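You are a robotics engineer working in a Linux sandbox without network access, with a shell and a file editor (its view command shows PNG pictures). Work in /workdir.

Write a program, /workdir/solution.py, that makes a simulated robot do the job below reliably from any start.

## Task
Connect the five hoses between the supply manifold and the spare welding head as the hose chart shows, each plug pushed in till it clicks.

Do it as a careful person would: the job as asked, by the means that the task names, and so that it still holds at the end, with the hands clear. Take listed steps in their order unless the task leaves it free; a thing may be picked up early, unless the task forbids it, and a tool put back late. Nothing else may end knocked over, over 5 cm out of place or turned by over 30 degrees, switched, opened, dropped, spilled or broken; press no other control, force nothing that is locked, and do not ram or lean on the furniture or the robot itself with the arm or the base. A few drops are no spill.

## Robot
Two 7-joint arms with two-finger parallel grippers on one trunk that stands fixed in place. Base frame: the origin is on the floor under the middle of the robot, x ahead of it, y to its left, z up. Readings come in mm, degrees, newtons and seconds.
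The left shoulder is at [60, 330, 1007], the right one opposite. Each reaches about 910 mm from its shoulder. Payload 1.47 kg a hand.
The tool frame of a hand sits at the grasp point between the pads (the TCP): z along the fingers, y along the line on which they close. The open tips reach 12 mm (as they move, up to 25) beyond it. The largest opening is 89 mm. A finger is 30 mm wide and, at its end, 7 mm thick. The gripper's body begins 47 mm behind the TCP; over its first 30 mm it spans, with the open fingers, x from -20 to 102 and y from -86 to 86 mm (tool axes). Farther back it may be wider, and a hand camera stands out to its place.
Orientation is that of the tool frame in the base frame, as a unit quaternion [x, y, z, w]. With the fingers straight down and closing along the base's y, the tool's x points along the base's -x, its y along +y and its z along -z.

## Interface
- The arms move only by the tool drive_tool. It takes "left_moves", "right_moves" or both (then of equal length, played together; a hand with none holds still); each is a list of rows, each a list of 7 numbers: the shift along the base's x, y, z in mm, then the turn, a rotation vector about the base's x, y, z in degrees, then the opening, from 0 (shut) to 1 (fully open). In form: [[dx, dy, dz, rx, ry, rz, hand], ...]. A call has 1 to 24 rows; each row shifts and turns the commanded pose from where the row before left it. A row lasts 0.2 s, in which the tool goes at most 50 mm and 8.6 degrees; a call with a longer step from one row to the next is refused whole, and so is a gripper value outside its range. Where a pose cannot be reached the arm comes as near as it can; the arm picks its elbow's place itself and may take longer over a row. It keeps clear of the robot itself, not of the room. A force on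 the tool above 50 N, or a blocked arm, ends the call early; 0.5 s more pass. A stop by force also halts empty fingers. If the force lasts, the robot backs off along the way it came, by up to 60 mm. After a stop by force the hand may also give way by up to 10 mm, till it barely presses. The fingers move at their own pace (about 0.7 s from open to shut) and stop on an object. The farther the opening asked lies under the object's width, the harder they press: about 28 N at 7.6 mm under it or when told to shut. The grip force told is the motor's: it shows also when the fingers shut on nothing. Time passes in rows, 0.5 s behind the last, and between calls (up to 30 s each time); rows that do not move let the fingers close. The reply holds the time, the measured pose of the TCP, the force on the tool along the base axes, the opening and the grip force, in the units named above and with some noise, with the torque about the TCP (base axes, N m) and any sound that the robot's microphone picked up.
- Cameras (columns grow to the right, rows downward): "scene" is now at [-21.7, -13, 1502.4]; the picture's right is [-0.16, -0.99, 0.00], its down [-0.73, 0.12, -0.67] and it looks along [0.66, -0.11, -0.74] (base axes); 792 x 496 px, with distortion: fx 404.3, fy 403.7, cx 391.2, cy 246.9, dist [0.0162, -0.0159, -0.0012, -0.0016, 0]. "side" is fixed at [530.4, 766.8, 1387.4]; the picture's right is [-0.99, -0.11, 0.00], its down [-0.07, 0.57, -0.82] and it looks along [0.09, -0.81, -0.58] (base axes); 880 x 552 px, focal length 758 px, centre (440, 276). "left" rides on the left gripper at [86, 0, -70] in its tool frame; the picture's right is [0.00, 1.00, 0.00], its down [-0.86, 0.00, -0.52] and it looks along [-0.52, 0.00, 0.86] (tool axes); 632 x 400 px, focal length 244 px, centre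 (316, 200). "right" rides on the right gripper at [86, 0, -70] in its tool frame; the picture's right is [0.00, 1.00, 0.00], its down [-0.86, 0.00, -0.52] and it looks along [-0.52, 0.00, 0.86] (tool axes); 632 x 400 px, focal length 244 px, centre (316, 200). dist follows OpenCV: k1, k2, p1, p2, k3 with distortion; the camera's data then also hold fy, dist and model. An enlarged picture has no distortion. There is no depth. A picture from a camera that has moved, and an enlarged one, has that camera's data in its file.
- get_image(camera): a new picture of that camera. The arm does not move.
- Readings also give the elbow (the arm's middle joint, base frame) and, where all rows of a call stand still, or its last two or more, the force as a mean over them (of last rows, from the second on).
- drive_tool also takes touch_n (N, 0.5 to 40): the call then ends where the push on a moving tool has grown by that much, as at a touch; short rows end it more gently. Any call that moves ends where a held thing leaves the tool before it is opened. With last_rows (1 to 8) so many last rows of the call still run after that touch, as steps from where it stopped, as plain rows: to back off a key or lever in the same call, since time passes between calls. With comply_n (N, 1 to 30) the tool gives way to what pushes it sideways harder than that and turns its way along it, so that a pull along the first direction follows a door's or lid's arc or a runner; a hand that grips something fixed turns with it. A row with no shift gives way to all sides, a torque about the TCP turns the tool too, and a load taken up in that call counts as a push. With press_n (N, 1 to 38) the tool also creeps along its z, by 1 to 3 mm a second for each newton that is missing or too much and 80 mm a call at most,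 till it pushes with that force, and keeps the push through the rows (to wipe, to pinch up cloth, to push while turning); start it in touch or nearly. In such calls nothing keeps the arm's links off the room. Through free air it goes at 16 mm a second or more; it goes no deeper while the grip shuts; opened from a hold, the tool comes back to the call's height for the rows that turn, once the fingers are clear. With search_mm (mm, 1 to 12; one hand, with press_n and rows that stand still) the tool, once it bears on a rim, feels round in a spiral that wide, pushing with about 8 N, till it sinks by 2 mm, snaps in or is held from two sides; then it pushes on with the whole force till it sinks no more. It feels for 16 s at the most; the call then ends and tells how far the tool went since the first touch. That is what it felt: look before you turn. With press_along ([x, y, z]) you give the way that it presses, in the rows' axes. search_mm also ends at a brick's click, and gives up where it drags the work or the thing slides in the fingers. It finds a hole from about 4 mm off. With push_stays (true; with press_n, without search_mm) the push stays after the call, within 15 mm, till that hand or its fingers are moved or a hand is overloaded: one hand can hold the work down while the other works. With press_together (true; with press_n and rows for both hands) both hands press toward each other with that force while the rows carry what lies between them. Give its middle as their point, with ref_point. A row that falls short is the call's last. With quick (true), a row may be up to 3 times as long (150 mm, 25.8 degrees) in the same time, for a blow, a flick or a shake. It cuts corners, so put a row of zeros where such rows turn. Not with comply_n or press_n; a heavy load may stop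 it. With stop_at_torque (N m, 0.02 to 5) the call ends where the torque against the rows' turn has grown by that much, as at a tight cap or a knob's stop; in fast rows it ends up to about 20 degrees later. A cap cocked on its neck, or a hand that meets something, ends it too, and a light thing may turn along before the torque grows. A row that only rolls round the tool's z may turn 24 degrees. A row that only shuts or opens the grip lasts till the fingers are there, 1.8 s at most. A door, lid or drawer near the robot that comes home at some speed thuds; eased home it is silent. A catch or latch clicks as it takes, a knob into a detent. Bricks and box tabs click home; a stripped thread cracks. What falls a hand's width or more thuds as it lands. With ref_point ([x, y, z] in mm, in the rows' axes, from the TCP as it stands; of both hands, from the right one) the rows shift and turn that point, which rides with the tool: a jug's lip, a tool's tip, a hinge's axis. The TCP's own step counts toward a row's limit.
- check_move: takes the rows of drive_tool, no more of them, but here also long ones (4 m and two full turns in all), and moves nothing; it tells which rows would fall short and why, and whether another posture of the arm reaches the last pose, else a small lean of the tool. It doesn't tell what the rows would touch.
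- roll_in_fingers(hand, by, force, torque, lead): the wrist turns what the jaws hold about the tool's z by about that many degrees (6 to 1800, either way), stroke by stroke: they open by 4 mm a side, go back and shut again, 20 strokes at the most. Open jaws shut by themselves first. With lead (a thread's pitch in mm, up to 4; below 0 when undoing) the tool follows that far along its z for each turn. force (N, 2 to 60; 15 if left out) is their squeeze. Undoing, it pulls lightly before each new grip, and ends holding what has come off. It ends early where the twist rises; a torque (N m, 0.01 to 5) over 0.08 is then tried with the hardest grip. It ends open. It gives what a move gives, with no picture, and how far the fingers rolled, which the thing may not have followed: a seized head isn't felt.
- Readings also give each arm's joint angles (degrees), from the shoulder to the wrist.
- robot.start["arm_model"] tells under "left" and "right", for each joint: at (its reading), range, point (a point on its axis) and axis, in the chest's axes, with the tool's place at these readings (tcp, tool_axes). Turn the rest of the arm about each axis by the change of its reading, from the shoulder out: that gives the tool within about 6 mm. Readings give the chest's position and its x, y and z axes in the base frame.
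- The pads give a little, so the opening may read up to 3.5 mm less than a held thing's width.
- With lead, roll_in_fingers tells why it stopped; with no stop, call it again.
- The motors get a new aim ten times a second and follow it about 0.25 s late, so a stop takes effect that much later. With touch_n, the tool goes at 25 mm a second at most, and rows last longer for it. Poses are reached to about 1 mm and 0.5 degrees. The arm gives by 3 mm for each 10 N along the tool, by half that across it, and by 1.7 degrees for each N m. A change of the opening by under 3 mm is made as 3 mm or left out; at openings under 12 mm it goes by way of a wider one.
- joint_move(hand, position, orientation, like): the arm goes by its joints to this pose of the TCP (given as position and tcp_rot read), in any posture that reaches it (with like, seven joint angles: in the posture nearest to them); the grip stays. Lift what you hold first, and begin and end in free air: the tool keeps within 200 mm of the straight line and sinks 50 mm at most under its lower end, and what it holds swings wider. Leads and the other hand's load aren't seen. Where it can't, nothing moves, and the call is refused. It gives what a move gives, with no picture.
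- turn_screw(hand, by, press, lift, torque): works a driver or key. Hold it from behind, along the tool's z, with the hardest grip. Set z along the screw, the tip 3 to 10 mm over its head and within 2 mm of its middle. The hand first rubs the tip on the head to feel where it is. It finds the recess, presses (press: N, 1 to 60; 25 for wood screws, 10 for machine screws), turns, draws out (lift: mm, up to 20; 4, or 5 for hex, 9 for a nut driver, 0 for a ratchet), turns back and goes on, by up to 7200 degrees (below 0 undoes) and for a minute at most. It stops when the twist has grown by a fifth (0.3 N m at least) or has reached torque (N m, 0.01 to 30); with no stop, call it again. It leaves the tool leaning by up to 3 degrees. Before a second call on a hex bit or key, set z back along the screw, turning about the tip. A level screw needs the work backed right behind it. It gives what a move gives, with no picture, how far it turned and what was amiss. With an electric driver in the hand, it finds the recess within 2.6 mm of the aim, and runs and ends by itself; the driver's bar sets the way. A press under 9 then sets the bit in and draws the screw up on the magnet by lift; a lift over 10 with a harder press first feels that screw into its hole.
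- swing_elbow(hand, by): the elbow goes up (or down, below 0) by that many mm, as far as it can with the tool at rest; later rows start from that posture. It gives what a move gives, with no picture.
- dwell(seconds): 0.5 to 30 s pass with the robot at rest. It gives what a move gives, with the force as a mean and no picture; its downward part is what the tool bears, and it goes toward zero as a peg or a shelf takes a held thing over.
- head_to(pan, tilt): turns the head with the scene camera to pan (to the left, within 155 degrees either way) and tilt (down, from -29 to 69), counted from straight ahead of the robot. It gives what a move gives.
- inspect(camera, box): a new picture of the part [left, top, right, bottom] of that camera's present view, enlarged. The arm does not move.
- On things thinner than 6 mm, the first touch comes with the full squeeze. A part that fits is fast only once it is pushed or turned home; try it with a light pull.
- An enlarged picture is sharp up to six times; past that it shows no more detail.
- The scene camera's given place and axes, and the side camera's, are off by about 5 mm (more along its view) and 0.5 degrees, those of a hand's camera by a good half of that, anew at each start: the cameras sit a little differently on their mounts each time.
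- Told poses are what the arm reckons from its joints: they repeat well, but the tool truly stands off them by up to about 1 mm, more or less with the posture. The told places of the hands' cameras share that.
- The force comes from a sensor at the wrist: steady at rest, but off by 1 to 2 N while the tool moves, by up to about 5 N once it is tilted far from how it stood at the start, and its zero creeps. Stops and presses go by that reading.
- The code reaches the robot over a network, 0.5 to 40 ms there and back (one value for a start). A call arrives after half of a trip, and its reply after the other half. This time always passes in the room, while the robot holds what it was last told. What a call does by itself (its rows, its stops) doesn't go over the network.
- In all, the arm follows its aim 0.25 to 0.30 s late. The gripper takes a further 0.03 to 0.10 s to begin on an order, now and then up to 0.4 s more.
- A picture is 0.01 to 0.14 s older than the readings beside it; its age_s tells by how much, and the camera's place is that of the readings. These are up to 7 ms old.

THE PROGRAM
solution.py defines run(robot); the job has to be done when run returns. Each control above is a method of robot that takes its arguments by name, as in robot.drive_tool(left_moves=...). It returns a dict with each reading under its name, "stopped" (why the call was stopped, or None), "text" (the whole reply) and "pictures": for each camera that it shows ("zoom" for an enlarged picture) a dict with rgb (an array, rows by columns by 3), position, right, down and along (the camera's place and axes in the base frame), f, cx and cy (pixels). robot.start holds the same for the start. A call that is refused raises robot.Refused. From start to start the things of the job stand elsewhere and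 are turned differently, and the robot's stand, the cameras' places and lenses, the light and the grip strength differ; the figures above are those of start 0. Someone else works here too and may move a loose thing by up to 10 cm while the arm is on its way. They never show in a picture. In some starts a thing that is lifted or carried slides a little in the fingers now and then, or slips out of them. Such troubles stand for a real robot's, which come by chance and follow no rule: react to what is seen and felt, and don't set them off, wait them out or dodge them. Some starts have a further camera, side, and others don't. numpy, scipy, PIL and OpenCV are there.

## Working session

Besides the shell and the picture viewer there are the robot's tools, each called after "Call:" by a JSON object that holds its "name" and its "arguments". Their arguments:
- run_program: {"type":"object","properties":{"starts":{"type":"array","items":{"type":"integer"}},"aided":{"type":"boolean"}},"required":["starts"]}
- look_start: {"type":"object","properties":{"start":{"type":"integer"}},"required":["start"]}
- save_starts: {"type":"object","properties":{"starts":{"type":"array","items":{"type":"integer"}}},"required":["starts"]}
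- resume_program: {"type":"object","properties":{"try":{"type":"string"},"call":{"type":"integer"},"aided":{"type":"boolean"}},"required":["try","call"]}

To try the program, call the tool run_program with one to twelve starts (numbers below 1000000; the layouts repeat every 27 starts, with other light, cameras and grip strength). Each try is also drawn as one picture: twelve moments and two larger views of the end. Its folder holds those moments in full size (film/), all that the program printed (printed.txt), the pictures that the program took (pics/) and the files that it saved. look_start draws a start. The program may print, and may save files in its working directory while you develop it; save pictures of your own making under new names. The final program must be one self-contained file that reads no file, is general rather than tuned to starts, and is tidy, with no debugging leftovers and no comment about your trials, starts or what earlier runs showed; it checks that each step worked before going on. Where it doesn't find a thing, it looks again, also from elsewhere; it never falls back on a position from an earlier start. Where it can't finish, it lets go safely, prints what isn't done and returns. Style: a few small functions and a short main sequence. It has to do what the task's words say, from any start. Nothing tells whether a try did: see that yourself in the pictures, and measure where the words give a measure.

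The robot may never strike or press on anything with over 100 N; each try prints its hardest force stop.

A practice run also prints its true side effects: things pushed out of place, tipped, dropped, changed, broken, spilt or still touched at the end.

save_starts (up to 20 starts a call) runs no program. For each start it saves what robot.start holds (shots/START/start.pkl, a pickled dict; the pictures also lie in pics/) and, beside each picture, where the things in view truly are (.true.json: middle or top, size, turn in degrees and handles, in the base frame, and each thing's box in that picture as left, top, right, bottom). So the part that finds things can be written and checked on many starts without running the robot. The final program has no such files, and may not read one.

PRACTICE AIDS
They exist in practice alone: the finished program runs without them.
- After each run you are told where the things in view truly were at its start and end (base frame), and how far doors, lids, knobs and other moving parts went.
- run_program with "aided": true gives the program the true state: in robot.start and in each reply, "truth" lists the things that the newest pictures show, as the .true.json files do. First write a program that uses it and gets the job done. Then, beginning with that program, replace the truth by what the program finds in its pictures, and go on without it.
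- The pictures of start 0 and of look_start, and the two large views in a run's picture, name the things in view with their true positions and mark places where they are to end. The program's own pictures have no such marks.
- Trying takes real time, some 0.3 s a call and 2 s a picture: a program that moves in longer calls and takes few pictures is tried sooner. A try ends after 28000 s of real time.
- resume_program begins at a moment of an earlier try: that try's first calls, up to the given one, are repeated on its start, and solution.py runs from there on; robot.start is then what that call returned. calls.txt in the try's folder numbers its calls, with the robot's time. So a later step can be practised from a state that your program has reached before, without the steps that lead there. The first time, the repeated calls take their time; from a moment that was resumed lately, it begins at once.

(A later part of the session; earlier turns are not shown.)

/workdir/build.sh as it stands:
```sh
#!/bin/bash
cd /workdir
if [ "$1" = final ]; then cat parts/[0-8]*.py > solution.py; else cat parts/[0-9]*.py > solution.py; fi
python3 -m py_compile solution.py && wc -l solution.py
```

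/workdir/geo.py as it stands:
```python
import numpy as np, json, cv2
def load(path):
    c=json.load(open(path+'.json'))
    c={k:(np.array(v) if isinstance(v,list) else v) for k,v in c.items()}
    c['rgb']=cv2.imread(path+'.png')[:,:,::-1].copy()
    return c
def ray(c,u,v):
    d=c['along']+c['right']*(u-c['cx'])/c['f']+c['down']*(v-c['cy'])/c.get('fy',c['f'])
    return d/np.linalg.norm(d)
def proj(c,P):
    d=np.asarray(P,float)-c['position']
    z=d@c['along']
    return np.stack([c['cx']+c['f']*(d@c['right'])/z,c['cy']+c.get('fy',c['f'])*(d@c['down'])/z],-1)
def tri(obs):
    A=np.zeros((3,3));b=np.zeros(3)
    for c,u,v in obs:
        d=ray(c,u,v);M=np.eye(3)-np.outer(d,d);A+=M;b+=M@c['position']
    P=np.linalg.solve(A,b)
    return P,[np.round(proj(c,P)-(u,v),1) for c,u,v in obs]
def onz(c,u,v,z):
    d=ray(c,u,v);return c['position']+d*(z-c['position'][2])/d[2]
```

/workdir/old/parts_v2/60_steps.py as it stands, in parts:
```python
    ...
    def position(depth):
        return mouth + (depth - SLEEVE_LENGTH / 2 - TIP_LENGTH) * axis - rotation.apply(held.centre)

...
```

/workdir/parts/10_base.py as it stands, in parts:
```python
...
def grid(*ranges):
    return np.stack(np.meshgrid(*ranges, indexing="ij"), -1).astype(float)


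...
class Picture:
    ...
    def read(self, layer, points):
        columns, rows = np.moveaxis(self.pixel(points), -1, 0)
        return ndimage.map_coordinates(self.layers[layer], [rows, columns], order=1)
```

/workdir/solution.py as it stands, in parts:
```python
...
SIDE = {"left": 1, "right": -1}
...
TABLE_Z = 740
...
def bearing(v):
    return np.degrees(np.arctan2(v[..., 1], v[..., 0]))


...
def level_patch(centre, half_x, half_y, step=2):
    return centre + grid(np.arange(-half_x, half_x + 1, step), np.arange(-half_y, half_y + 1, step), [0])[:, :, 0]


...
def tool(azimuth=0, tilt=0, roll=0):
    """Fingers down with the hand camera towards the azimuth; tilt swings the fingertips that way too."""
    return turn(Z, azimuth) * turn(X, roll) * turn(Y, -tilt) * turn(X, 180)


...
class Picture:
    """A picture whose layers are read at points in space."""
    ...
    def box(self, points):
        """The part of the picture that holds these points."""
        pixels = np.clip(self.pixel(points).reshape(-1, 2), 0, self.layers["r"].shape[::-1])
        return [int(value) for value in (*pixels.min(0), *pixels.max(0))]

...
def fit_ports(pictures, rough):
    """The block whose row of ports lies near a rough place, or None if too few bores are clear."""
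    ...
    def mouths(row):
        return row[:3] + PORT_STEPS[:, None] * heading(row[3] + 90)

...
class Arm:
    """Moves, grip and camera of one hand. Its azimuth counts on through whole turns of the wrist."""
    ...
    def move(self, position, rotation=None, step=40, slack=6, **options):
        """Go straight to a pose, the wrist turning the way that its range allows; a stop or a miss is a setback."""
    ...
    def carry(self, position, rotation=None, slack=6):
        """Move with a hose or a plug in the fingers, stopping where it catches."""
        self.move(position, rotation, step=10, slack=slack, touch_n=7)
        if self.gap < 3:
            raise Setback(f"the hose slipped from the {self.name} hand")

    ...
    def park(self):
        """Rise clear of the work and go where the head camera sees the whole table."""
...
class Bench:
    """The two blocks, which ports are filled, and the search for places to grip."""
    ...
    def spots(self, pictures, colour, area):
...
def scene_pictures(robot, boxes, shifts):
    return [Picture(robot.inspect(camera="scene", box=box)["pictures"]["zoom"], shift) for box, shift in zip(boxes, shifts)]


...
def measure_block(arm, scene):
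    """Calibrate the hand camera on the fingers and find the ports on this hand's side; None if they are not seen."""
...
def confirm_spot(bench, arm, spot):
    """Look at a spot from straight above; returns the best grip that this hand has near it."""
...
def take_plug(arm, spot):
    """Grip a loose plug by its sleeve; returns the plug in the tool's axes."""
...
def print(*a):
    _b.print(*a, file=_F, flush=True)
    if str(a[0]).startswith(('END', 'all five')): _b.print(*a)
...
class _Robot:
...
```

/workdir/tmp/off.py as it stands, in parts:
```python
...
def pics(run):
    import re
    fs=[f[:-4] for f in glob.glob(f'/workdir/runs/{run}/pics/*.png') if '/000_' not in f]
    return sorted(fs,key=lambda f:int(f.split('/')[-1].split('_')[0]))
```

```bash
cd /workdir && ls tmp runs | head -150; cat tmp/seq.py tmp/ov.sh tmp/plan.py tmp/off.py tmp/ed.py; cat tools_m.py | head -60
```

```text
runs:
003_start0
004_start0
005_start0
006_start0
007_start0
008_start0
009_start0
010_start0
011_start0
012_start14
012_start17
012_start19
012_start2
012_start3
012_start4
012_start7
012_start8
013_start0
014_start0
015_start0
016_start0
017_start0
018_start0
018_start1
018_start2
018_start3
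018_start5
018_start6
019_start14
019_start2
019_start3
019_start4
019_start7
019_start8
020_start4
021_start4
022_start4
023_start14
023_start2
023_start3
023_start4
023_start7
023_start8
024_start0
024_start1
024_start10
024_start11
024_start12
024_start13
024_start15
024_start16
024_start5
024_start6
024_start9
025_start17
025_start18
025_start19
025_start20
025_start21
025_start22
025_start23
025_start24
025_start25
025_start26

tmp:
a.png
b.png
charts.py
ed.py
exp1.py
exp2.py
f.py
g.py
newfit.py
off.py
ortho.py
ov.sh
plan.py
seq.py
import sys,re;sys.path.insert(0,'/workdir/tmp')
from off import *
run=sys.argv[1]; lo=int(sys.argv[2]) if len(sys.argv)>2 else 0; hi=int(sys.argv[3]) if len(sys.argv)>3 else 99
cols=int(sys.argv[4]) if len(sys.argv)>4 else 3
fs=pics(run); L=open(f'runs/{run}/log.txt').read().split('\n')
B=[np.array(re.search(r'\[(.*?)\]',l).group(1).split(),float) for l in L if 'fit_ports -> Block' in l]
sh=[B[0]-B[1],B[2]-B[3]] if len(B)>=4 else [0,0]
k=1900/cols/1040
P=grid(np.arange(830,400,-1/k),np.arange(520,-520,-1/k),[745])[:,:,0];h=P.shape[1]//2
def raw(f,d):
    c=load(f);ax=np.array([c['right'],c['down'],c['along']]);o=np.array(c['position'])+d
    return c,ax,o
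def rect(f,d,Q):
    c,ax,o=raw(f,d);l=(Q-o)@ax.T;uv=(np.array([c['cx'],c['cy']])-.5+c['f']*l[...,:2]/l[...,2:]).astype(np.float32)
    return cv2.remap(cv2.GaussianBlur(np.asarray(c['rgb'])[...,::-1].copy(),(0,0),.6),uv[...,0],uv[...,1],cv2.INTER_LINEAR)
ims=[];last=[]
for l in L:
    m=re.search(r'inspect scene p(\d+)',l)
    if m: last=last[-1:]+[int(m.group(1))]
    if 'best_spot' in l: ims.append([last,l,''])
    elif ims and ('confirm_spot' in l): ims[-1][1]=l
    elif ims and (l.startswith('setback') or 'SOUND' in l): ims[-1][2]+=re.sub(r"setback: |.*heard: |the |'.*",'',l)[:34]+';'
out=[]
for i,(p,l,e) in enumerate(ims):
    if not lo<=i<hi: continue
    im=np.hstack([rect(fs[p[0]],sh[0],P[:,:h]),rect(fs[p[1]],sh[1],P[:,h:])])
    im=np.clip(im*1.25,0,255).astype(np.uint8)
    m=re.search(r'#(\d+).*Spot\((\S+ \S+ \S+) \[ *(\S+) +(\S+) *\]',l)
    if m:
        cv2.circle(im,(int((520-float(m.group(4)))*k),int((830-float(m.group(3)))*k)),9,(255,0,255),1)
        cv2.putText(im,f'{i} #{m.group(1)} {m.group(2)} {e}',(3,im.shape[0]-5),0,.42,(255,255,255),1,cv2.LINE_AA)
    out.append(im)
out+=[out[0]*0]*(-len(out)%cols)
cv2.imwrite('tmp/a.png',np.vstack([np.hstack(out[i:i+cols]) for i in range(0,len(out),cols)]))
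#!/bin/bash
# overview of a run log
grep -v '^      \.' runs/$1/log.txt | grep -v 'camera_error\|fit_ports\|take_plug\|recheck_plug\|not done' | sed -e 's/pitch0.0 //; s/ 747\. *\]/]/; s/the commanded pose.*//; s/the force on the tool changed by as much as was asked/TOUCH/; s/stops so far.*//' | awk '/fit_sleeve/{ if ($0 ~ /ERR \[ *-?[0-2]\.[0-9]* +-?[0-2]\.[0-9]* +-?[0-2]\./) next } {print}' | cut -c1-170
import sys;sys.path.insert(0,'/workdir/tmp')
from off import *
import time
src=open('parts/90_dev.py').read(); exec(src[src.index('def _fmt'):src.index('def _log')])
blocks={'left':Block(np.array([725.5,220,798])+PORT_STEPS[:,None]*Y,X),'right':Block(np.array([725.5,-160,798])+PORT_STEPS[:,None]*Y,X)}
b=Bench(blocks)
for c in CHART:
    print(c,[(s,h,t,round(b.port_cost(c,s,h,t),1)) for s in SIDE for h in SIDE for t in TILTS if s!=h])
for s in (2,3,4,7,8,14):
    fs=pics(f'019_start{s}')
    raw=[Picture(load(f)) for f in fs[1:3]]
    sh=[blocks[k].mouths[2]-fit_ports(raw,blocks[k].mouths[2]).mouths[2] for k in SIDE]
    sc=[Picture(load(f),d) for f,d in zip(fs[9:11],sh)]
    area = level_patch(np.array([660, 0, TABLE_Z]), 220, 560)
    print('==',s)
    for c in CHART:
        sp=b.spots(sc,c,area); print('  ',_fmt(min(sp,key=lambda s:s.cost)) if sp else None)
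    t=time.time();print(_fmt(b.best_spot(sc)),time.time()-t)
import sys;sys.path.insert(0,'/workdir')
import glob,json
from geo import load
from tools_m import montage
for f in sorted(glob.glob('/workdir/parts/[0-8]*.py')): exec(compile(open(f).read(),f,'exec'))
PAL={'blue':(255,80,0),'green':(0,220,0),'red':(0,0,255),'yellow':(0,230,230),'white':(255,255,255)}
def paint(p):
    o=sum(p.layers[k][...,None]*np.array(v) for k,v in PAL.items())
    return np.clip(o,0,255).astype(np.uint8)
def truth(s):
    T=[]
    for f in glob.glob(f'/workdir/shots/{s}/pics/*.true.json'):
        for t in json.load(open(f))['things']:
            if t['name'].endswith('plug') and (t['name'].split()[0],t['centre']) not in T: T.append((t['name'].split()[0],t['centre']))
    return T
def handpic(f,e=None):
    c=load(f);p=Picture(c)
    loc=np.array([[0,1,0],[-.8557,0,-.5174],[-.5174,0,.8557]])
    R=Rotation.from_matrix(p.axes.T@loc);pos=p.origin-R.apply([86,0,-70])
    if e is None: e=camera_error(p,pos,R,88.7)
    p.origin=p.origin+R.apply(e);p.rgb=c['rgb']
    return p,e
def rectify(p,P):
    return np.stack([p.read(k,P) for k in 'bgr'],-1).astype(np.uint8)
def drawplug(im,p,pl,col=(255,0,255),k=1):
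    q=p.pixel(around(pl.centre,pl.axis,[(14,7),(-14,7),(-14,-7),(14,-7),(14,7),(14,0),(28,0)]))*k
    cv2.polylines(im,[(q*16).astype(np.int32)],False,col,1,cv2.LINE_AA,4)
    cv2.putText(im,'%.2f'%pl.score,tuple(int(v) for v in q[-1]),0,.4,(255,255,255))
def drawpath(im,p,P,col=(0,0,0)):
    cv2.polylines(im,[(p.pixel(P)*16).astype(np.int32)],False,col,1,cv2.LINE_AA,4)
def pics(run):
    import re
    fs=[f[:-4] for f in glob.glob(f'/workdir/runs/{run}/pics/*.png') if '/000_' not in f]
    return sorted(fs,key=lambda f:int(f.split('/')[-1].split('_')[0]))
def sub(f,a,b):
    s=open(f).read(); assert a in s,(f,a); open(f,'w').write(s.replace(a,b))
B='parts/10_base.py';P='parts/20_ports.py';G='parts/30_plugs.py';A='parts/40_arm.py';C='parts/50_cell.py';S='parts/60_steps.py';D='parts/90_dev.py'
import cv2,numpy as np
def montage(files,out,cols=2,scale=1.0,crop=None):
    ims=[cv2.imread(f) if isinstance(f,str) else f for f in files]
    if crop: ims=[i[crop[1]:crop[3],crop[0]:crop[2]] for i in ims]
    if scale!=1: ims=[cv2.resize(i,None,fx=scale,fy=scale,interpolation=cv2.INTER_AREA if scale<1 else cv2.INTER_CUBIC) for i in ims]
    h=max(i.shape[0] for i in ims);w=max(i.shape[1] for i in ims)
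    rows=(len(ims)+cols-1)//cols
    M=np.zeros((rows*h,cols*w,3),np.uint8)
    for k,i in enumerate(ims):
        M[k//cols*h:k//cols*h+i.shape[0],k%cols*w:k%cols*w+i.shape[1]]=i
    cv2.imwrite(out,M)
```

View /workdir/start0/pics/000_scene.png

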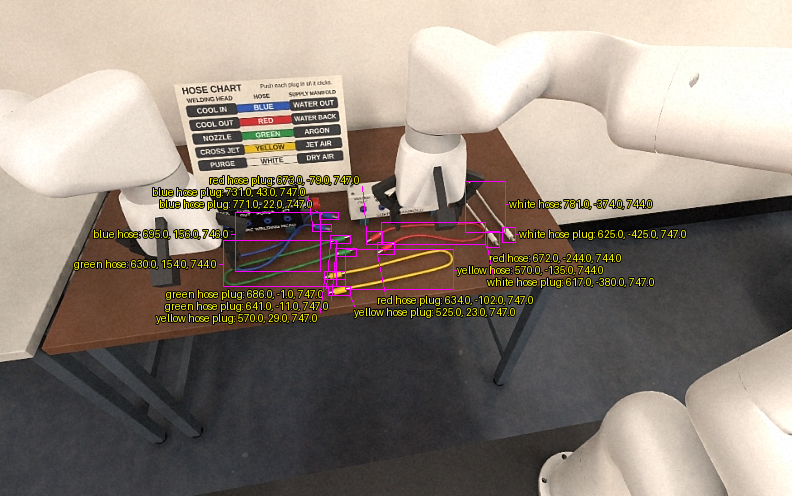

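```bash
cd /workdir && cat > tmp/survey.py <<'EOF'
import sys,re;sys.path.insert(0,'/workdir/tmp')
from off import *
runs={int(r.split('start')[1]):r.split('/')[-1] for r in sorted(glob.glob('runs/02[345]_start*'))}
def shifts(run):
    L=open(f'runs/{run}/log.txt').read().split('\n')
    B=[np.array(re.search(r'\[(.*?)\]',l).group(1).split(),float) for l in L if 'fit_ports -> Block' in l]
    return [B[0]-B[1],B[2]-B[3]] if len(B)>=4 else [0,0]
def rect(f,d,Q):
    c=load(f);ax=np.array([c['right'],c['down'],c['along']]);o=np.array(c['position'])+d
    l=(Q-o)@ax.T;uv=(np.array([c['cx'],c['cy']])-.5+c['f']*l[...,:2]/l[...,2:]).astype(np.float32)
    return cv2.remap(cv2.GaussianBlur(np.asarray(c['rgb'])[...,::-1].copy(),(0,0),.6),uv[...,0],uv[...,1],cv2.INTER_LINEAR)
if __name__=='__main__':
    lo,hi=int(sys.argv[1]),int(sys.argv[2]);cols=3
    k=1900/cols/1040
    P=grid(np.arange(930,420,-1/k),np.arange(520,-520,-1/k),[745])[:,:,0];h=P.shape[1]//2
    out=[]
    for s in range(lo,hi):
        fs=pics(runs[s]);sh=shifts(runs[s])
        im=np.hstack([rect(fs[9],sh[0],P[:,:h]),rect(fs[10],sh[1],P[:,h:])]);im=np.clip(im*1.25,0,255).astype(np.uint8)
        cv2.putText(im,str(s),(3,im.shape[0]-5),0,.6,(255,255,255),1,cv2.LINE_AA);out.append(im)
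    out+=[out[0]*0]*(-len(out)%cols)
    cv2.imwrite('tmp/a.png',np.vstack([np.hstack(out[i:i+cols]) for i in range(0,len(out),cols)]))
EOF
python3 tmp/survey.py 0 15 && cp tmp/a.png tmp/b.png && python3 tmp/survey.py 15 27
```

```text
(no output)
```

View /workdir/tmp/b.png

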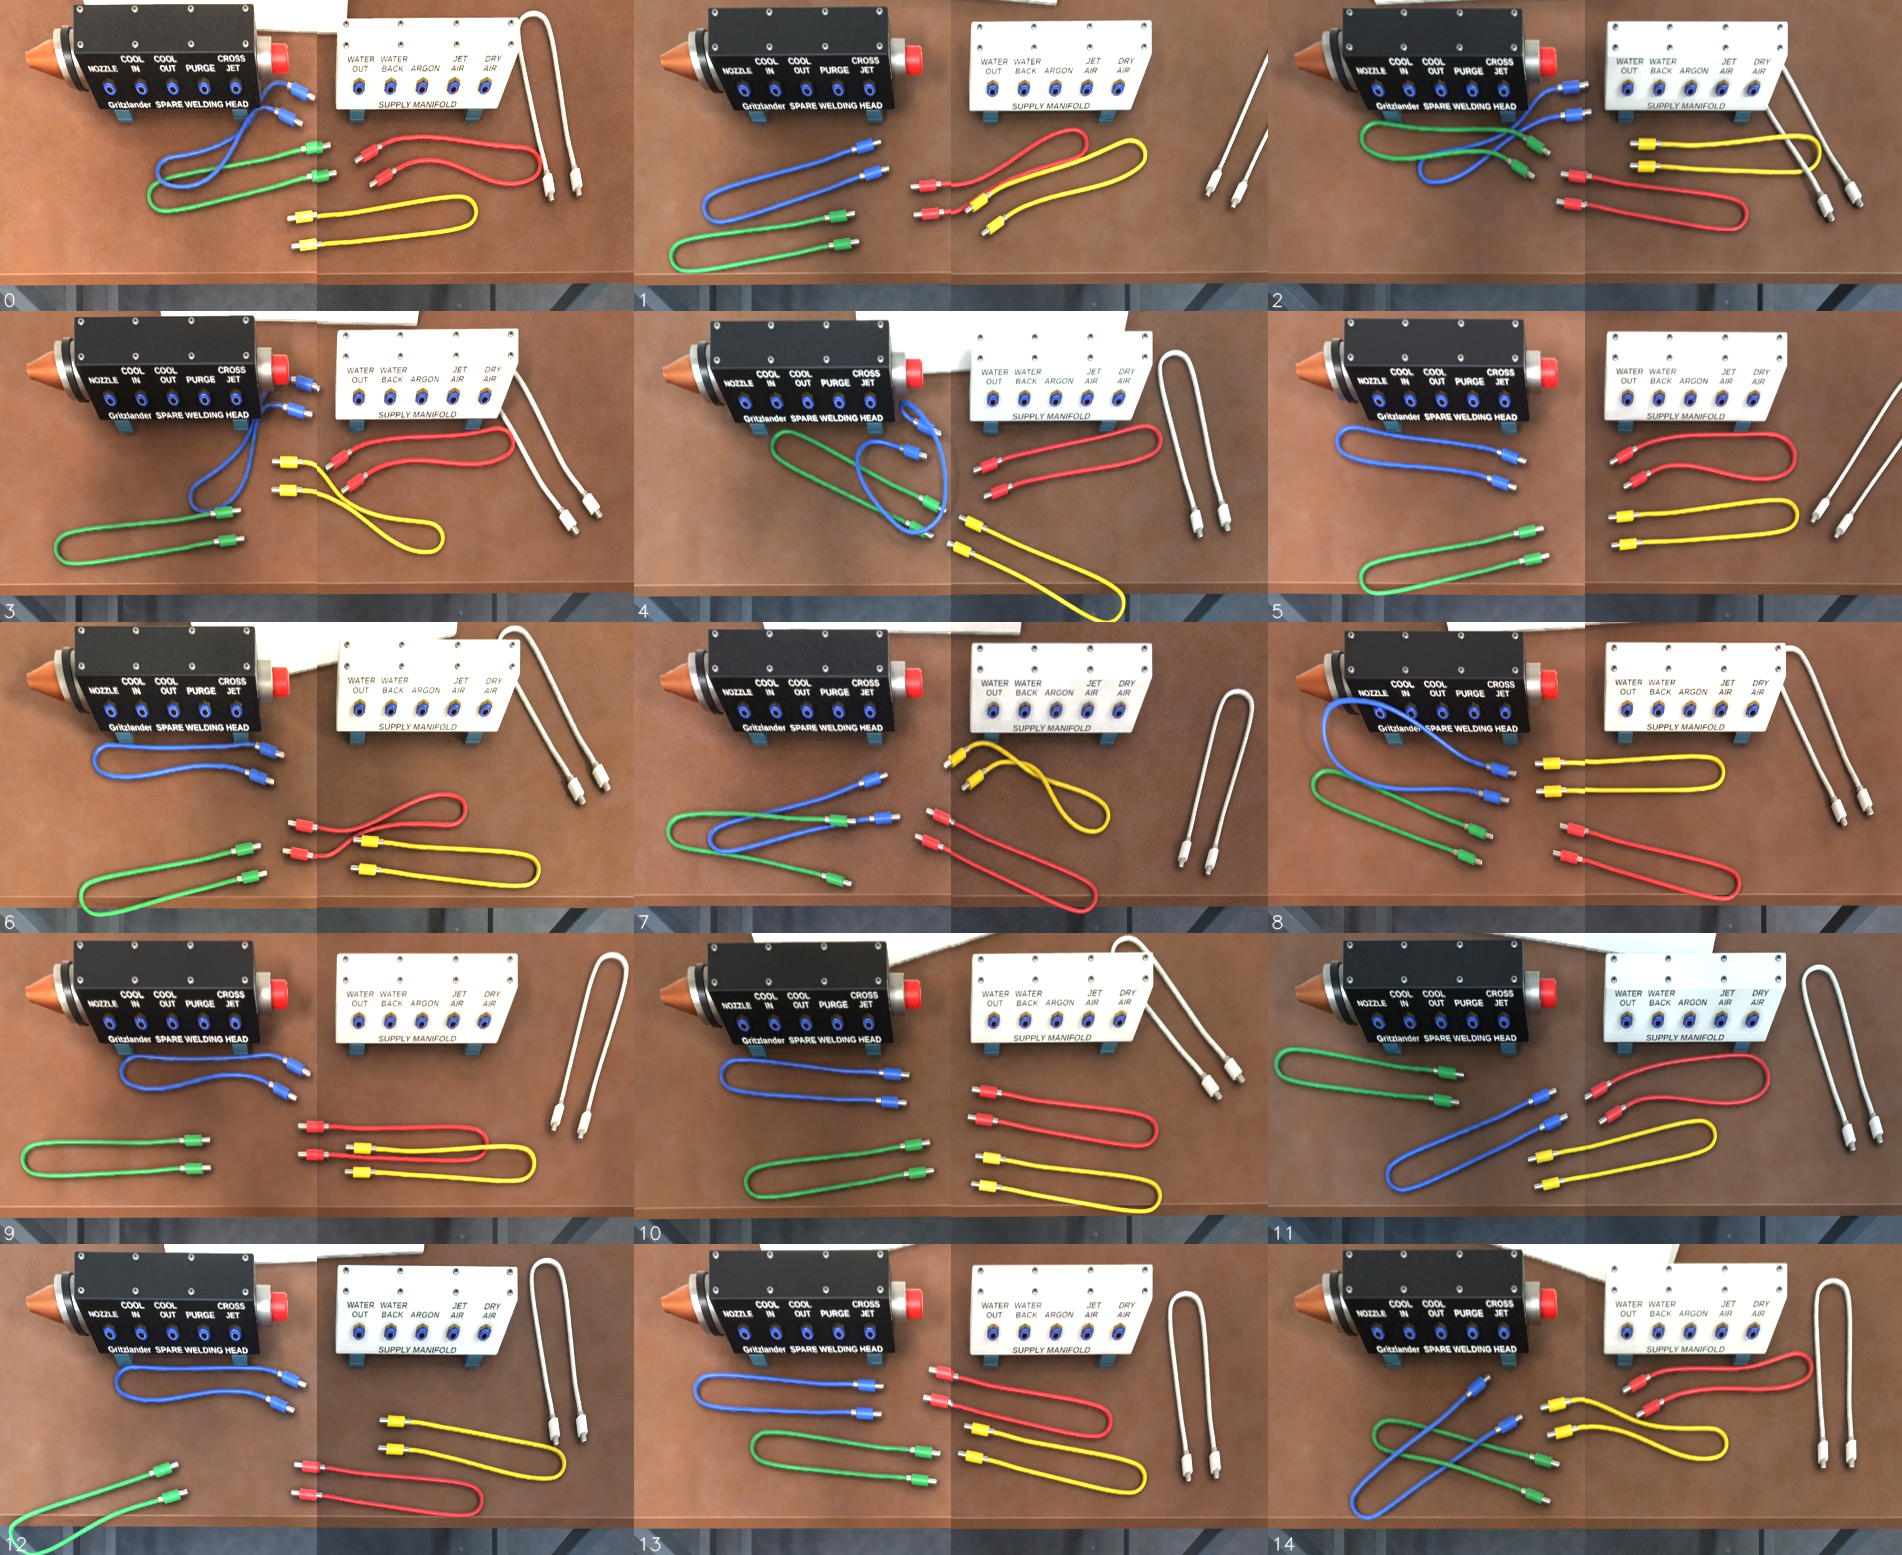

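View /workdir/tmp/a.png

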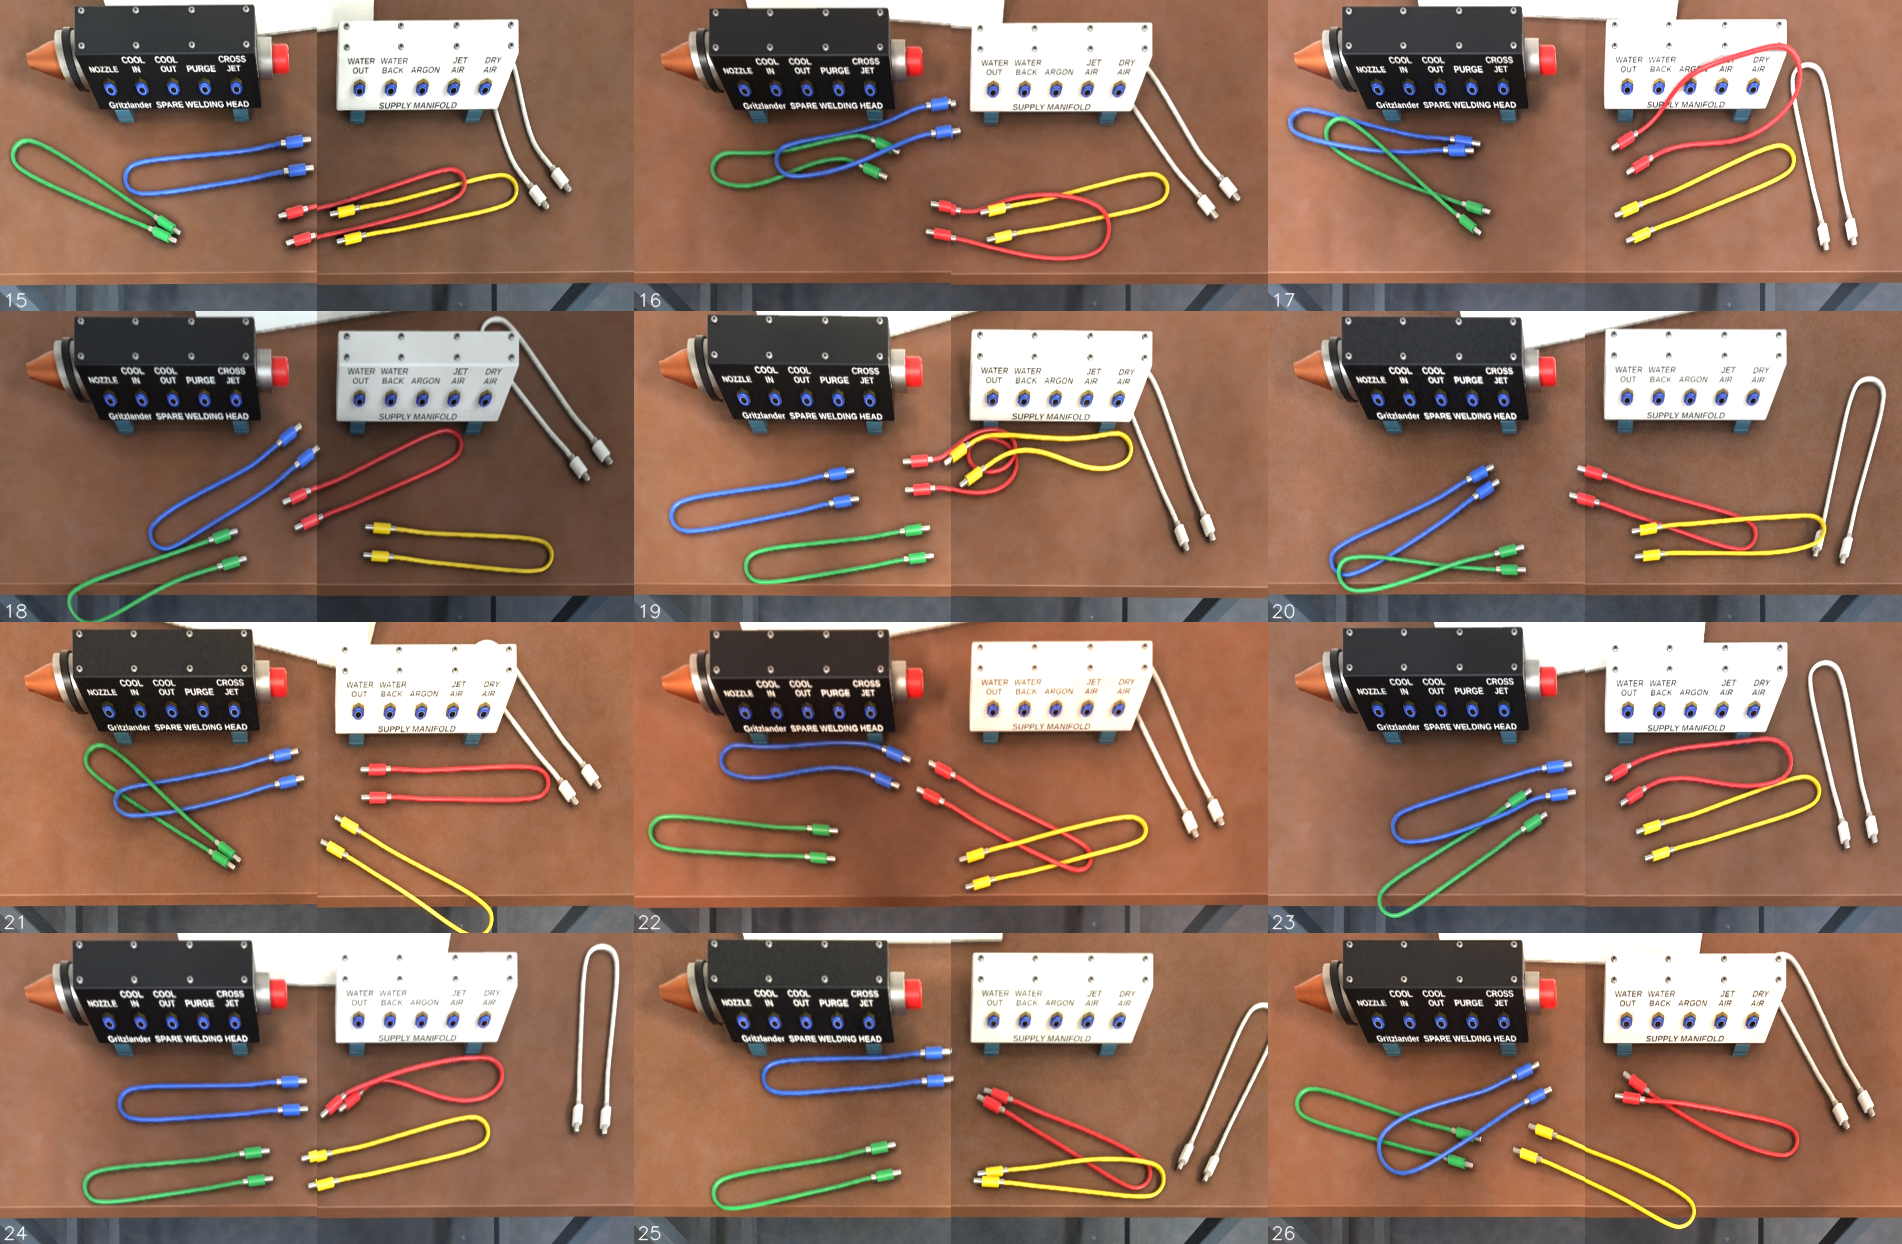

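```bash
cd /workdir && for v in 1 2; do echo == v$v; head -8 old/parts_v$v/10_base.py; grep -h -A1 '^def \|^    def ' old/parts_v$v/[56]*.py | grep -v '^--' | cut -c1-170 | grep '"""\|def '; done; cat tmp/exp1.py; grep -l 1380 runs/*/log.txt; grep -h -B1 -A2 ', 13[0-9][0-9]\.[0-9]\]' runs/023_start4/log.txt | cut -c1-200 | head -20
```

```text
== v1
"""Connect the five hoses between the welding head and the supply manifold.

For every hose end, one hand picks the hose off the table just behind the plug and holds the plug up.
The other hand takes the plug by its sleeve, feels it into its port and pushes till it clicks.
Lengths are in mm and angles in degrees, in the base frame unless said otherwise.
"""
from collections import namedtuple

    def __init__(self, blocks, arms):
    def port(self, colour, hand):
    def open_ends(self):
    def solid(self, points, margin=0):
        """Whether any of the points lies in a block or in a connected plug."""
    def hidden(self, picture, point):
    def rate(self, picture, colour, hand, point, way):
        """The cost of gripping the hose at a point with the hand camera that way, and the hand's azimuth."""
    def plug_spots(self, picture, colour, area):
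        """Places a little behind a loose plug, for the hand that passes it to the hand of an open port."""
    def drag_spots(self, picture, colour, area):
        """Places anywhere on a hose by which it can be drawn into the open."""
    def best_spot(self, pictures):
        """The cheapest spot on the hoses still to do, a hose that is half done first; None if there is none."""
def scene_pictures(robot, boxes, shifts):
def look_down(arm, camera, points=None):
    """Put the hand camera at a place, looking straight down, and take a picture."""
def measure_block(arm, rough):
    """Calibrate the hand camera on the fingers and find the ports in the posture that fills them."""
def pick_hose(bench, spot):
    """Look at the spot from above, grip the hose there and lift it; returns the spot as it was seen."""
def drag_hose(arm, spot):
    """Draw the hose away from the blocks and towards the middle of the table."""
def present_plug(holder, spot):
    """Hold the plug level at the handover place, the hand rolled out of the way; returns where it should be."""
def find_held_plug(taker, colour, near):
    """Find the plug that the other hand holds up, from two places above it."""
def take_plug(taker, holder, colour, near):
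    """Take the plug by its sleeve and free the other hand; returns the plug in the tool's axes."""
def recheck_plug(arm, colour, held):
    """Where the plug sits in the fingers now, in the tool's axes."""
def enter_port(arm, colour, held, mouth, axis):
    """Carry the plug to its port and poke gently round the place until the tip goes in."""
    def pose(depth, offset=(0, 0)):
def push_home(arm, axis):
    """Push the entered plug until it clicks, taking it farther back if the fingers cannot get it there."""
def let_go(arm):
    """Lay down what the hand holds, clear of the blocks, and park it."""
def connect_end(bench, spot):
def run(robot):
== v2
"""Connect the five hoses between the welding head and the supply manifold.

For every hose end, one hand picks the hose off the table just behind the plug and holds the plug up.
The other hand takes the plug by its sleeve, feels it into its port and pushes till it clicks.
Lengths are in mm and angles in degrees, in the base frame unless said otherwise.
"""
from collections import namedtuple
from contextlib import suppress
    def __init__(self, blocks, arms):
    def port(self, colour, hand):
    def open_ends(self):
    def solid(self, points, margin=0):
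        """Whether any of the points lies in a block or in a connected plug."""
    def hidden(self, picture, point):
    def rate(self, picture, colour, hand, point, way):
        """The spot for gripping the hose at a point with the hand camera that way; near a block the hand leans back."""
    def plug_spots(self, picture, colour, area):
        """Places a little behind a loose plug. A hand whose partner has no port for the plug can only drag it."""
    def drag_cost(self, colour):
    def drag_spots(self, picture, colour, area):
        """Places anywhere on a hose by which it can be drawn into the open."""
    def spots(self, pictures, colour, area):
    def best_spot(self, pictures):
        """The cheapest spot on the hoses still to do, a hose that is half done first; None if there is none."""
def scene_pictures(robot, boxes, shifts):
def look_down(arm, camera, points=None):
    """Put the hand camera at a place, looking straight down, and take a picture."""
def measure_block(arm, scene):
    """Calibrate the hand camera on the fingers and find the ports on this hand's side; None if they are not seen."""
def pick_hose(bench, spot):
    """Look at the spot from above, grip the hose there and lift it; returns the spot as it was seen."""
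def drag_hose(arm, spot):
    """Draw the hose away from the blocks and towards the middle of the table."""
def present_plug(holder, spot):
    """Hold the plug level at the handover place, the hand rolled out of the way and pitched against the droop."""
def find_held_plug(taker, holder, colour):
    """Find the plug that the other hand holds up, from two places above it; that hand levels it if need be."""
def take_plug(taker, holder, colour):
    """Take the plug by its sleeve and free the other hand; returns the plug in the tool's axes."""
def recheck_plug(arm, colour, held):
    """Where the plug sits in the fingers now, in the tool's axes."""
def enter_port(arm, colour, held, mouth, axis):
    """Carry the plug to its port and feel its tip in."""
    def position(depth):
def push_home(arm, axis):
    """Push the plug on and tell whether it clicked. The push leans upwards since the wrist bends down under it."""
def seat_plugs(bench, arm, colours):
    """Look at these ports from above, note which are filled, and push in the plugs that stand out."""
def let_go(arm):
    """Lay down what the hand holds, clear of the blocks, and park it."""
def connect_end(bench, spot):
def run(robot):

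def run(robot):
    robot = _Robot(robot)
    robot.start = dict(robot.start); robot.start['pictures'] = {'left': robot.get_image(camera='left')['pictures']['left']}
    arm = Arm(robot, 'left'); arm.azimuth = 0; arm.opening = 0
    def snap():
        robot.get_image(camera='scene'); robot.get_image(camera='side') if SIDECAM else None
    SIDECAM = True
    try: robot.get_image(camera='side')
    except Exception: SIDECAM = False
    def go(p, r, step=20):
        try: arm.move(np.array(p, float), r, step=step)
        except Setback as e: print(e)
        snap()
    go([640, 124, 1100], tool(-15, 50))
    go([620, 124, 1420], tool(-15, 85))
    go([600, -200, 1420], tool(-45, 85))
    go([600, -200, 1340], tool(-45, 85))
    go([620, -20, 1120], tool(-20, 50))
    go([660, 124, 870], tool(0, 12))
    go([668, 124, 821], tool(0, 12))
runs/023_start2/log.txt
runs/023_start7/log.txt
      .257 t604 r n24 d[-13.8 160.7 172.2] T7 -> [625.6, -94.4, 1172.6] F[0.4, 2.0, 0.5] gap14.0 q[-49, -8, 68, 105, 11, 35, -5] 
      .258 t614 r n24 d[-13.8 160.7 172.2] T7 -> [612.0, 66.1, 1345.5] F[1.6, 2.8, 1.3] gap14.0 q[-28, 10, 68, 91, -11, 12, 1] 
      .259 t617 r n5 d[-2.9 33.5 35.9] T7 -> [608.8, 100.0, 1381.0] F[1.5, 3.0, 1.1] gap14.0 q[-16, 16, 62, 83, -17, 9, 3] 
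      .260 t627 r n24 d[   4.7 -158.7 -174.7] T7 -> [613.6, -58.8, 1206.6] F[0.4, 2.4, 1.1] gap14.0 q[-45, -12, 66, 106, 22, 31, -14] 
      .261 t637 r n24 d[   4.7 -158.7 -174.7] T7 -> [618.2, -217.4, 1030.1] F[0.0, 1.0, 0.4] gap14.0 q[-96, -12, 103, 109, 14, 49, -3] 
```

```bash
cd /workdir && python3 - <<'EOF'
import pickle,glob,json
f=sorted(glob.glob('shots/*/start.pkl'))[0]; s=pickle.load(open(f,'rb'))
for h in ('left','right'):
    m=s['arm_model'][h]; print(h); 
    if isinstance(m,dict):
        for k,v in m.items(): print(' ',k,v)
    else: print(m)
t=json.load(open(glob.glob('shots/0/pics/*scene.true.json')[0]))
for x in t['things'][:14]: print(x)
EOF
cat > tmp/exp3.py <<'EOF'

import time as _t
def setup(robot):
    arms = {hand: Arm(robot, hand) for hand in SIDE}
    for arm in arms.values():
        arm.park()
    robot.head_to(pan=0, tilt=50)
    view = Picture(robot.get_image(camera="scene")["pictures"]["scene"])
    boxes = [view.box(level_patch(np.array([660, 260 * side, TABLE_Z]), 220, 320, 20)) for side in SIDE.values()]
    scene = scene_pictures(robot, boxes, [0, 0])
    blocks, shifts = {}, []
    for hand, arm in arms.items():
        blocks[hand] = measure_block(arm, scene)
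        arm.park()
        seen = fit_ports(scene, blocks[hand].mouths[2])
        shifts.append(0 if seen is None else blocks[hand].mouths[2] - seen.mouths[2])
    return arms, Bench(blocks), boxes, shifts
def run(robot):
    robot = _Robot(robot)
    arms, bench, boxes, shifts = setup(robot)
    scene = scene_pictures(robot, boxes, shifts)
    area = level_patch(np.array([660, 0, TABLE_Z]), 220, 560)
    spot = min((s for s in bench.spots(scene, 'yellow', area) if s.port and s.hand == 'right'), key=lambda s: s.cost)
    arm = arms['right']
    spot = confirm_spot(bench, arm, spot); held = take_plug(arm, spot)
    def snap(n=1, dt=0):
        for i in range(n):
            r = robot.get_image(camera='side')
            print('T', r.get('clock'), [(t['centre'], t.get('tilt'), t.get('turn')) for t in r['truth'] if t['name'] == 'yellow hose plug']); _t.sleep(dt)
    az = bearing(arm.rotation.apply(X))
    arm.carry(np.r_[arm.position[:2], 900]); snap()
    arm.carry(np.r_[600, -20, 1100], tool(45, 50), slack=np.inf); snap()
    arm.carry(np.r_[600, -20, 1250], tool(45, 80), slack=np.inf); snap()
    arm.carry(np.r_[600, -20, 1350], tool(45, 90), slack=np.inf); snap()
    arm.carry(np.r_[600, -20, 1450], tool(45, 90), slack=np.inf); snap(8, 0.15)
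    robot.dwell(seconds=8); snap(8, 0.15)
    robot.get_image(camera='scene')
    arm.move(np.r_[560, -20, 1450], tool(45, 90), step=20); snap(8, 0.15)
    robot.dwell(seconds=8); snap(8, 0.15)
    robot.get_image(camera='scene')
EOF
./build.sh && cat tmp/exp3.py >> solution.py
```

```text
left
  at [82.92, -36.64, -50.09, 126.56, -27.75, 80.2, -135.78]
  range [[-175.0, 175.0], [-116.0, 118.0], [-175.0, 175.0], [-3.0, 181.0], [-175.0, 175.0], [-95.0, 178.0], [-175.0, 175.0]]
  point [[60.0, 330.0, 0.0], [60.0, 330.0, 0.0], [38.4, 503.5, 235.1], [81.7, 481.7, 255.2], [357.1, 264.0, 264.4], [357.1, 264.0, 264.4], [411.6, 211.1, 167.4]]
  axis [[0.0, 0.0, -1.0], [0.9924, 0.1233, 0.0], [0.0736, -0.5923, -0.8024], [0.5608, 0.6899, -0.4578], [-0.7062, 0.6872, 0.1704], [0.6975, 0.7166, 0.001], [-0.0006, -0.0008, 1.0]]
  slides [False, False, False, False, False, False, False]
  tcp [411.7, 211.2, 17.6]
  tool_axes [[-1.0, 0.0001, -0.0006], [0.0001, 1.0, 0.0008], [0.0006, 0.0008, -1.0]]
right
  at [84.33, -18.39, -50.94, 116.68, -14.68, 75.62, -141.34]
  range [[-175.0, 175.0], [-116.0, 118.0], [-175.0, 175.0], [-3.0, 181.0], [-175.0, 175.0], [-95.0, 178.0], [-175.0, 175.0]]
  point [[60.0, -330.0, 0.0], [60.0, -330.0, 0.0], [50.9, -422.0, 278.0], [94.5, -394.8, 288.5], [380.7, -191.6, 276.0], [380.7, -191.6, 276.0], [440.1, -144.2, 179.0]]
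  axis [[0.0, 0.0, 1.0], [-0.9951, 0.0989, 0.0], [-0.0312, -0.314, 0.9489], [-0.5542, 0.7955, 0.245], [0.7572, 0.6041, -0.2484], [-0.6237, 0.7816, -0.0005], [0.0003, -0.0004, -1.0]]
  slides [False, False, False, False, False, False, False]
  tcp [440.1, -144.3, 29.2]
  tool_axes [[-1.0, 0.0013, -0.0003], [0.0013, 1.0, -0.0004], [0.0003, -0.0004, -1.0]]
{'name': 'blue hose', 'centre': [695.0, 156.0, 746.0], 'corners': [[647.0, 262.0, 748.0], [620.0, 234.0, 749.0], [784.0, 46.0, 747.0], [789.0, 59.0, 747.0]], 'top_z': 750.0, 'box': [235, 212, 320, 271]}
{'name': 'blue hose plug', 'centre': [771.0, 22.0, 747.0], 'size': [14.0, 14.0, 42.0], 'yaw': -30.0, 'tilt': 90, 'foot_top_z': [740.0, 754.0], 'box': [319, 212, 338, 219]}
{'name': 'blue hose plug', 'centre': [731.0, 43.0, 747.0], 'size': [14.0, 14.0, 42.0], 'yaw': 149.0, 'tilt': 90, 'foot_top_z': [740.0, 754.0], 'box': [312, 224, 331, 231]}
{'name': 'red hose', 'centre': [672.0, -244.0, 744.0], 'corners': [[647.0, -126.0, 747.0], [639.0, -357.0, 743.0], [677.0, -360.0, 743.0], [687.0, -102.0, 747.0]], 'top_z': 747.0, 'box': [381, 222, 485, 244]}
{'name': 'red hose plug', 'centre': [634.0, -102.0, 747.0], 'size': [14.0, 14.0, 42.0], 'yaw': -150.0, 'tilt': 90, 'foot_top_z': [740.0, 754.0], 'box': [377, 242, 394, 254]}
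{'name': 'red hose plug', 'centre': [673.0, -79.0, 747.0], 'size': [14.0, 14.0, 42.0], 'yaw': 37.0, 'tilt': 90, 'foot_top_z': [740.0, 754.0], 'box': [366, 231, 382, 244]}
{'name': 'green hose', 'centre': [630.0, 154.0, 744.0], 'corners': [[622.0, 275.0, 743.0], [590.0, 268.0, 743.0], [635.0, 16.0, 747.0], [680.0, 25.0, 747.0]], 'top_z': 747.0, 'box': [223, 240, 336, 286]}
{'name': 'green hose plug', 'centre': [686.0, -1.0, 747.0], 'size': [14.0, 14.0, 42.0], 'yaw': -36.0, 'tilt': 90, 'foot_top_z': [740.0, 754.0], 'box': [330, 235, 350, 243]}
{'name': 'green hose plug', 'centre': [641.0, -11.0, 747.0], 'size': [14.0, 14.0, 42.0], 'yaw': -126.0, 'tilt': 90, 'foot_top_z': [740.0, 754.0], 'box': [335, 248, 356, 256]}
{'name': 'yellow hose', 'centre': [570.0, -135.0, 744.0], 'corners': [[574.0, 3.0, 747.0], [528.0, -4.0, 747.0], [570.0, -257.0, 743.0], [602.0, -252.0, 743.0]], 'top_z': 747.0, 'box': [345, 249, 453, 289]}
{'name': 'yellow hose plug', 'centre': [525.0, 23.0, 747.0], 'size': [14.0, 14.0, 42.0], 'yaw': 48.0, 'tilt': 90, 'foot_top_z': [740.0, 754.0], 'box': [328, 286, 350, 295]}
{'name': 'yellow hose plug', 'centre': [570.0, 29.0, 747.0], 'size': [14.0, 14.0, 42.0], 'yaw': 151.0, 'tilt': 90, 'foot_top_z': [740.0, 754.0], 'box': [324, 271, 345, 279]}
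{'name': 'white hose', 'centre': [781.0, -374.0, 744.0], 'corners': [[897.0, -337.0, 743.0], [643.0, -375.0, 747.0], [651.0, -421.0, 747.0], [903.0, -369.0, 743.0]], 'top_z': 747.0, 'box': [465, 181, 505, 232]}
{'name': 'white hose plug', 'centre': [625.0, -425.0, 747.0], 'size': [14.0, 14.0, 42.0], 'yaw': -92.0, 'tilt': 90, 'foot_top_z': [740.0, 754.0], 'box': [502, 227, 515, 242]}
877 solution.py
```

Call:
{"name": "run_program", "arguments": {"starts": [0], "aided": true}}

```text
start 0: the program crashed; ended at 107 s after 68 calls; force stops 0; side effects: yellow hose a is still touched; picture: runs/026_start0/film.png
truly, at the start (base frame, mm): blue hose middle [695.0, 156.0, 746.0]; blue hose plug middle [771.0, 22.0, 747.0], turned -30.0 degrees; blue hose plug middle [731.0, 43.0, 747.0], turned 149.0 degrees; red hose middle [672.0, -244.0, 744.0]; red hose plug middle [634.0, -102.0, 747.0], turned -150.0 degrees; red hose plug middle [673.0, -79.0, 747.0], turned 37.0 degrees; green hose middle [630.0, 154.0, 744.0]; green hose plug middle [686.0, -1.0, 747.0], turned -36.0 degrees; green hose plug middle [641.0, -11.0, 747.0], turned -126.0 degrees; yellow hose middle [570.0, -135.0, 744.0]; yellow hose plug middle [525.0, 23.0, 747.0], turned 48.0 degrees; yellow hose plug middle [570.0, 29.0, 747.0], turned 151.0 degrees; white hose middle [781.0, -374.0, 744.0]; white hose plug middle [625.0, -425.0, 747.0], turned -92.0 degrees; white hose plug middle [617.0, -380.0, 747.0], turned 100.0 degrees
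truly, at the end (base frame, mm): blue hose middle [695.0, 156.0, 746.0]; blue hose plug middle [771.0, 22.0, 747.0], turned -30.0 degrees; blue hose plug middle [731.0, 43.0, 747.0], turned 149.0 degrees; red hose middle [672.0, -244.0, 744.0]; red hose plug middle [634.0, -103.0, 747.0], turned -149.0 degrees; red hose plug middle [673.0, -79.0, 747.0], turned 37.0 degrees; green hose middle [630.0, 154.0, 744.0]; green hose plug middle [686.0, -1.0, 747.0], turned -133.0 degrees; green hose plug middle [641.0, -11.0, 747.0], turned -163.0 degrees; yellow hose middle [580.0, -15.0, 1173.0]; yellow hose plug middle [590.0, 3.0, 1460.0], turned 99.0 degrees; yellow hose plug middle [619.0, -10.0, 888.0], turned 101.0 degrees; white hose middle [781.0, -374.0, 744.0]; white hose plug middle [625.0, -425.0, 747.0], turned -92.0 degrees; white hose plug middle [617.0, -380.0, 747.0], turned 100.0 degrees
Traceback (most recent call last):
  File "solution.py", line 915, in run
    arm.move(np.r_[560, -20, 1450], tool(45, 90), step=20); snap(8, 0.15)
    ~~~~~~~~^^^^^^^^^^^^^^^^^^^^^^^^^^^^^^^^^^^^^^^^^^^^^^
  File "solution.py", line 396, in move
    raise Setback(f"the {self.name} hand did not arrive ({reply['stopped'] or 'out of reach'})")
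<run_path>.Setback: the right hand did not arrive (out of reach)
```

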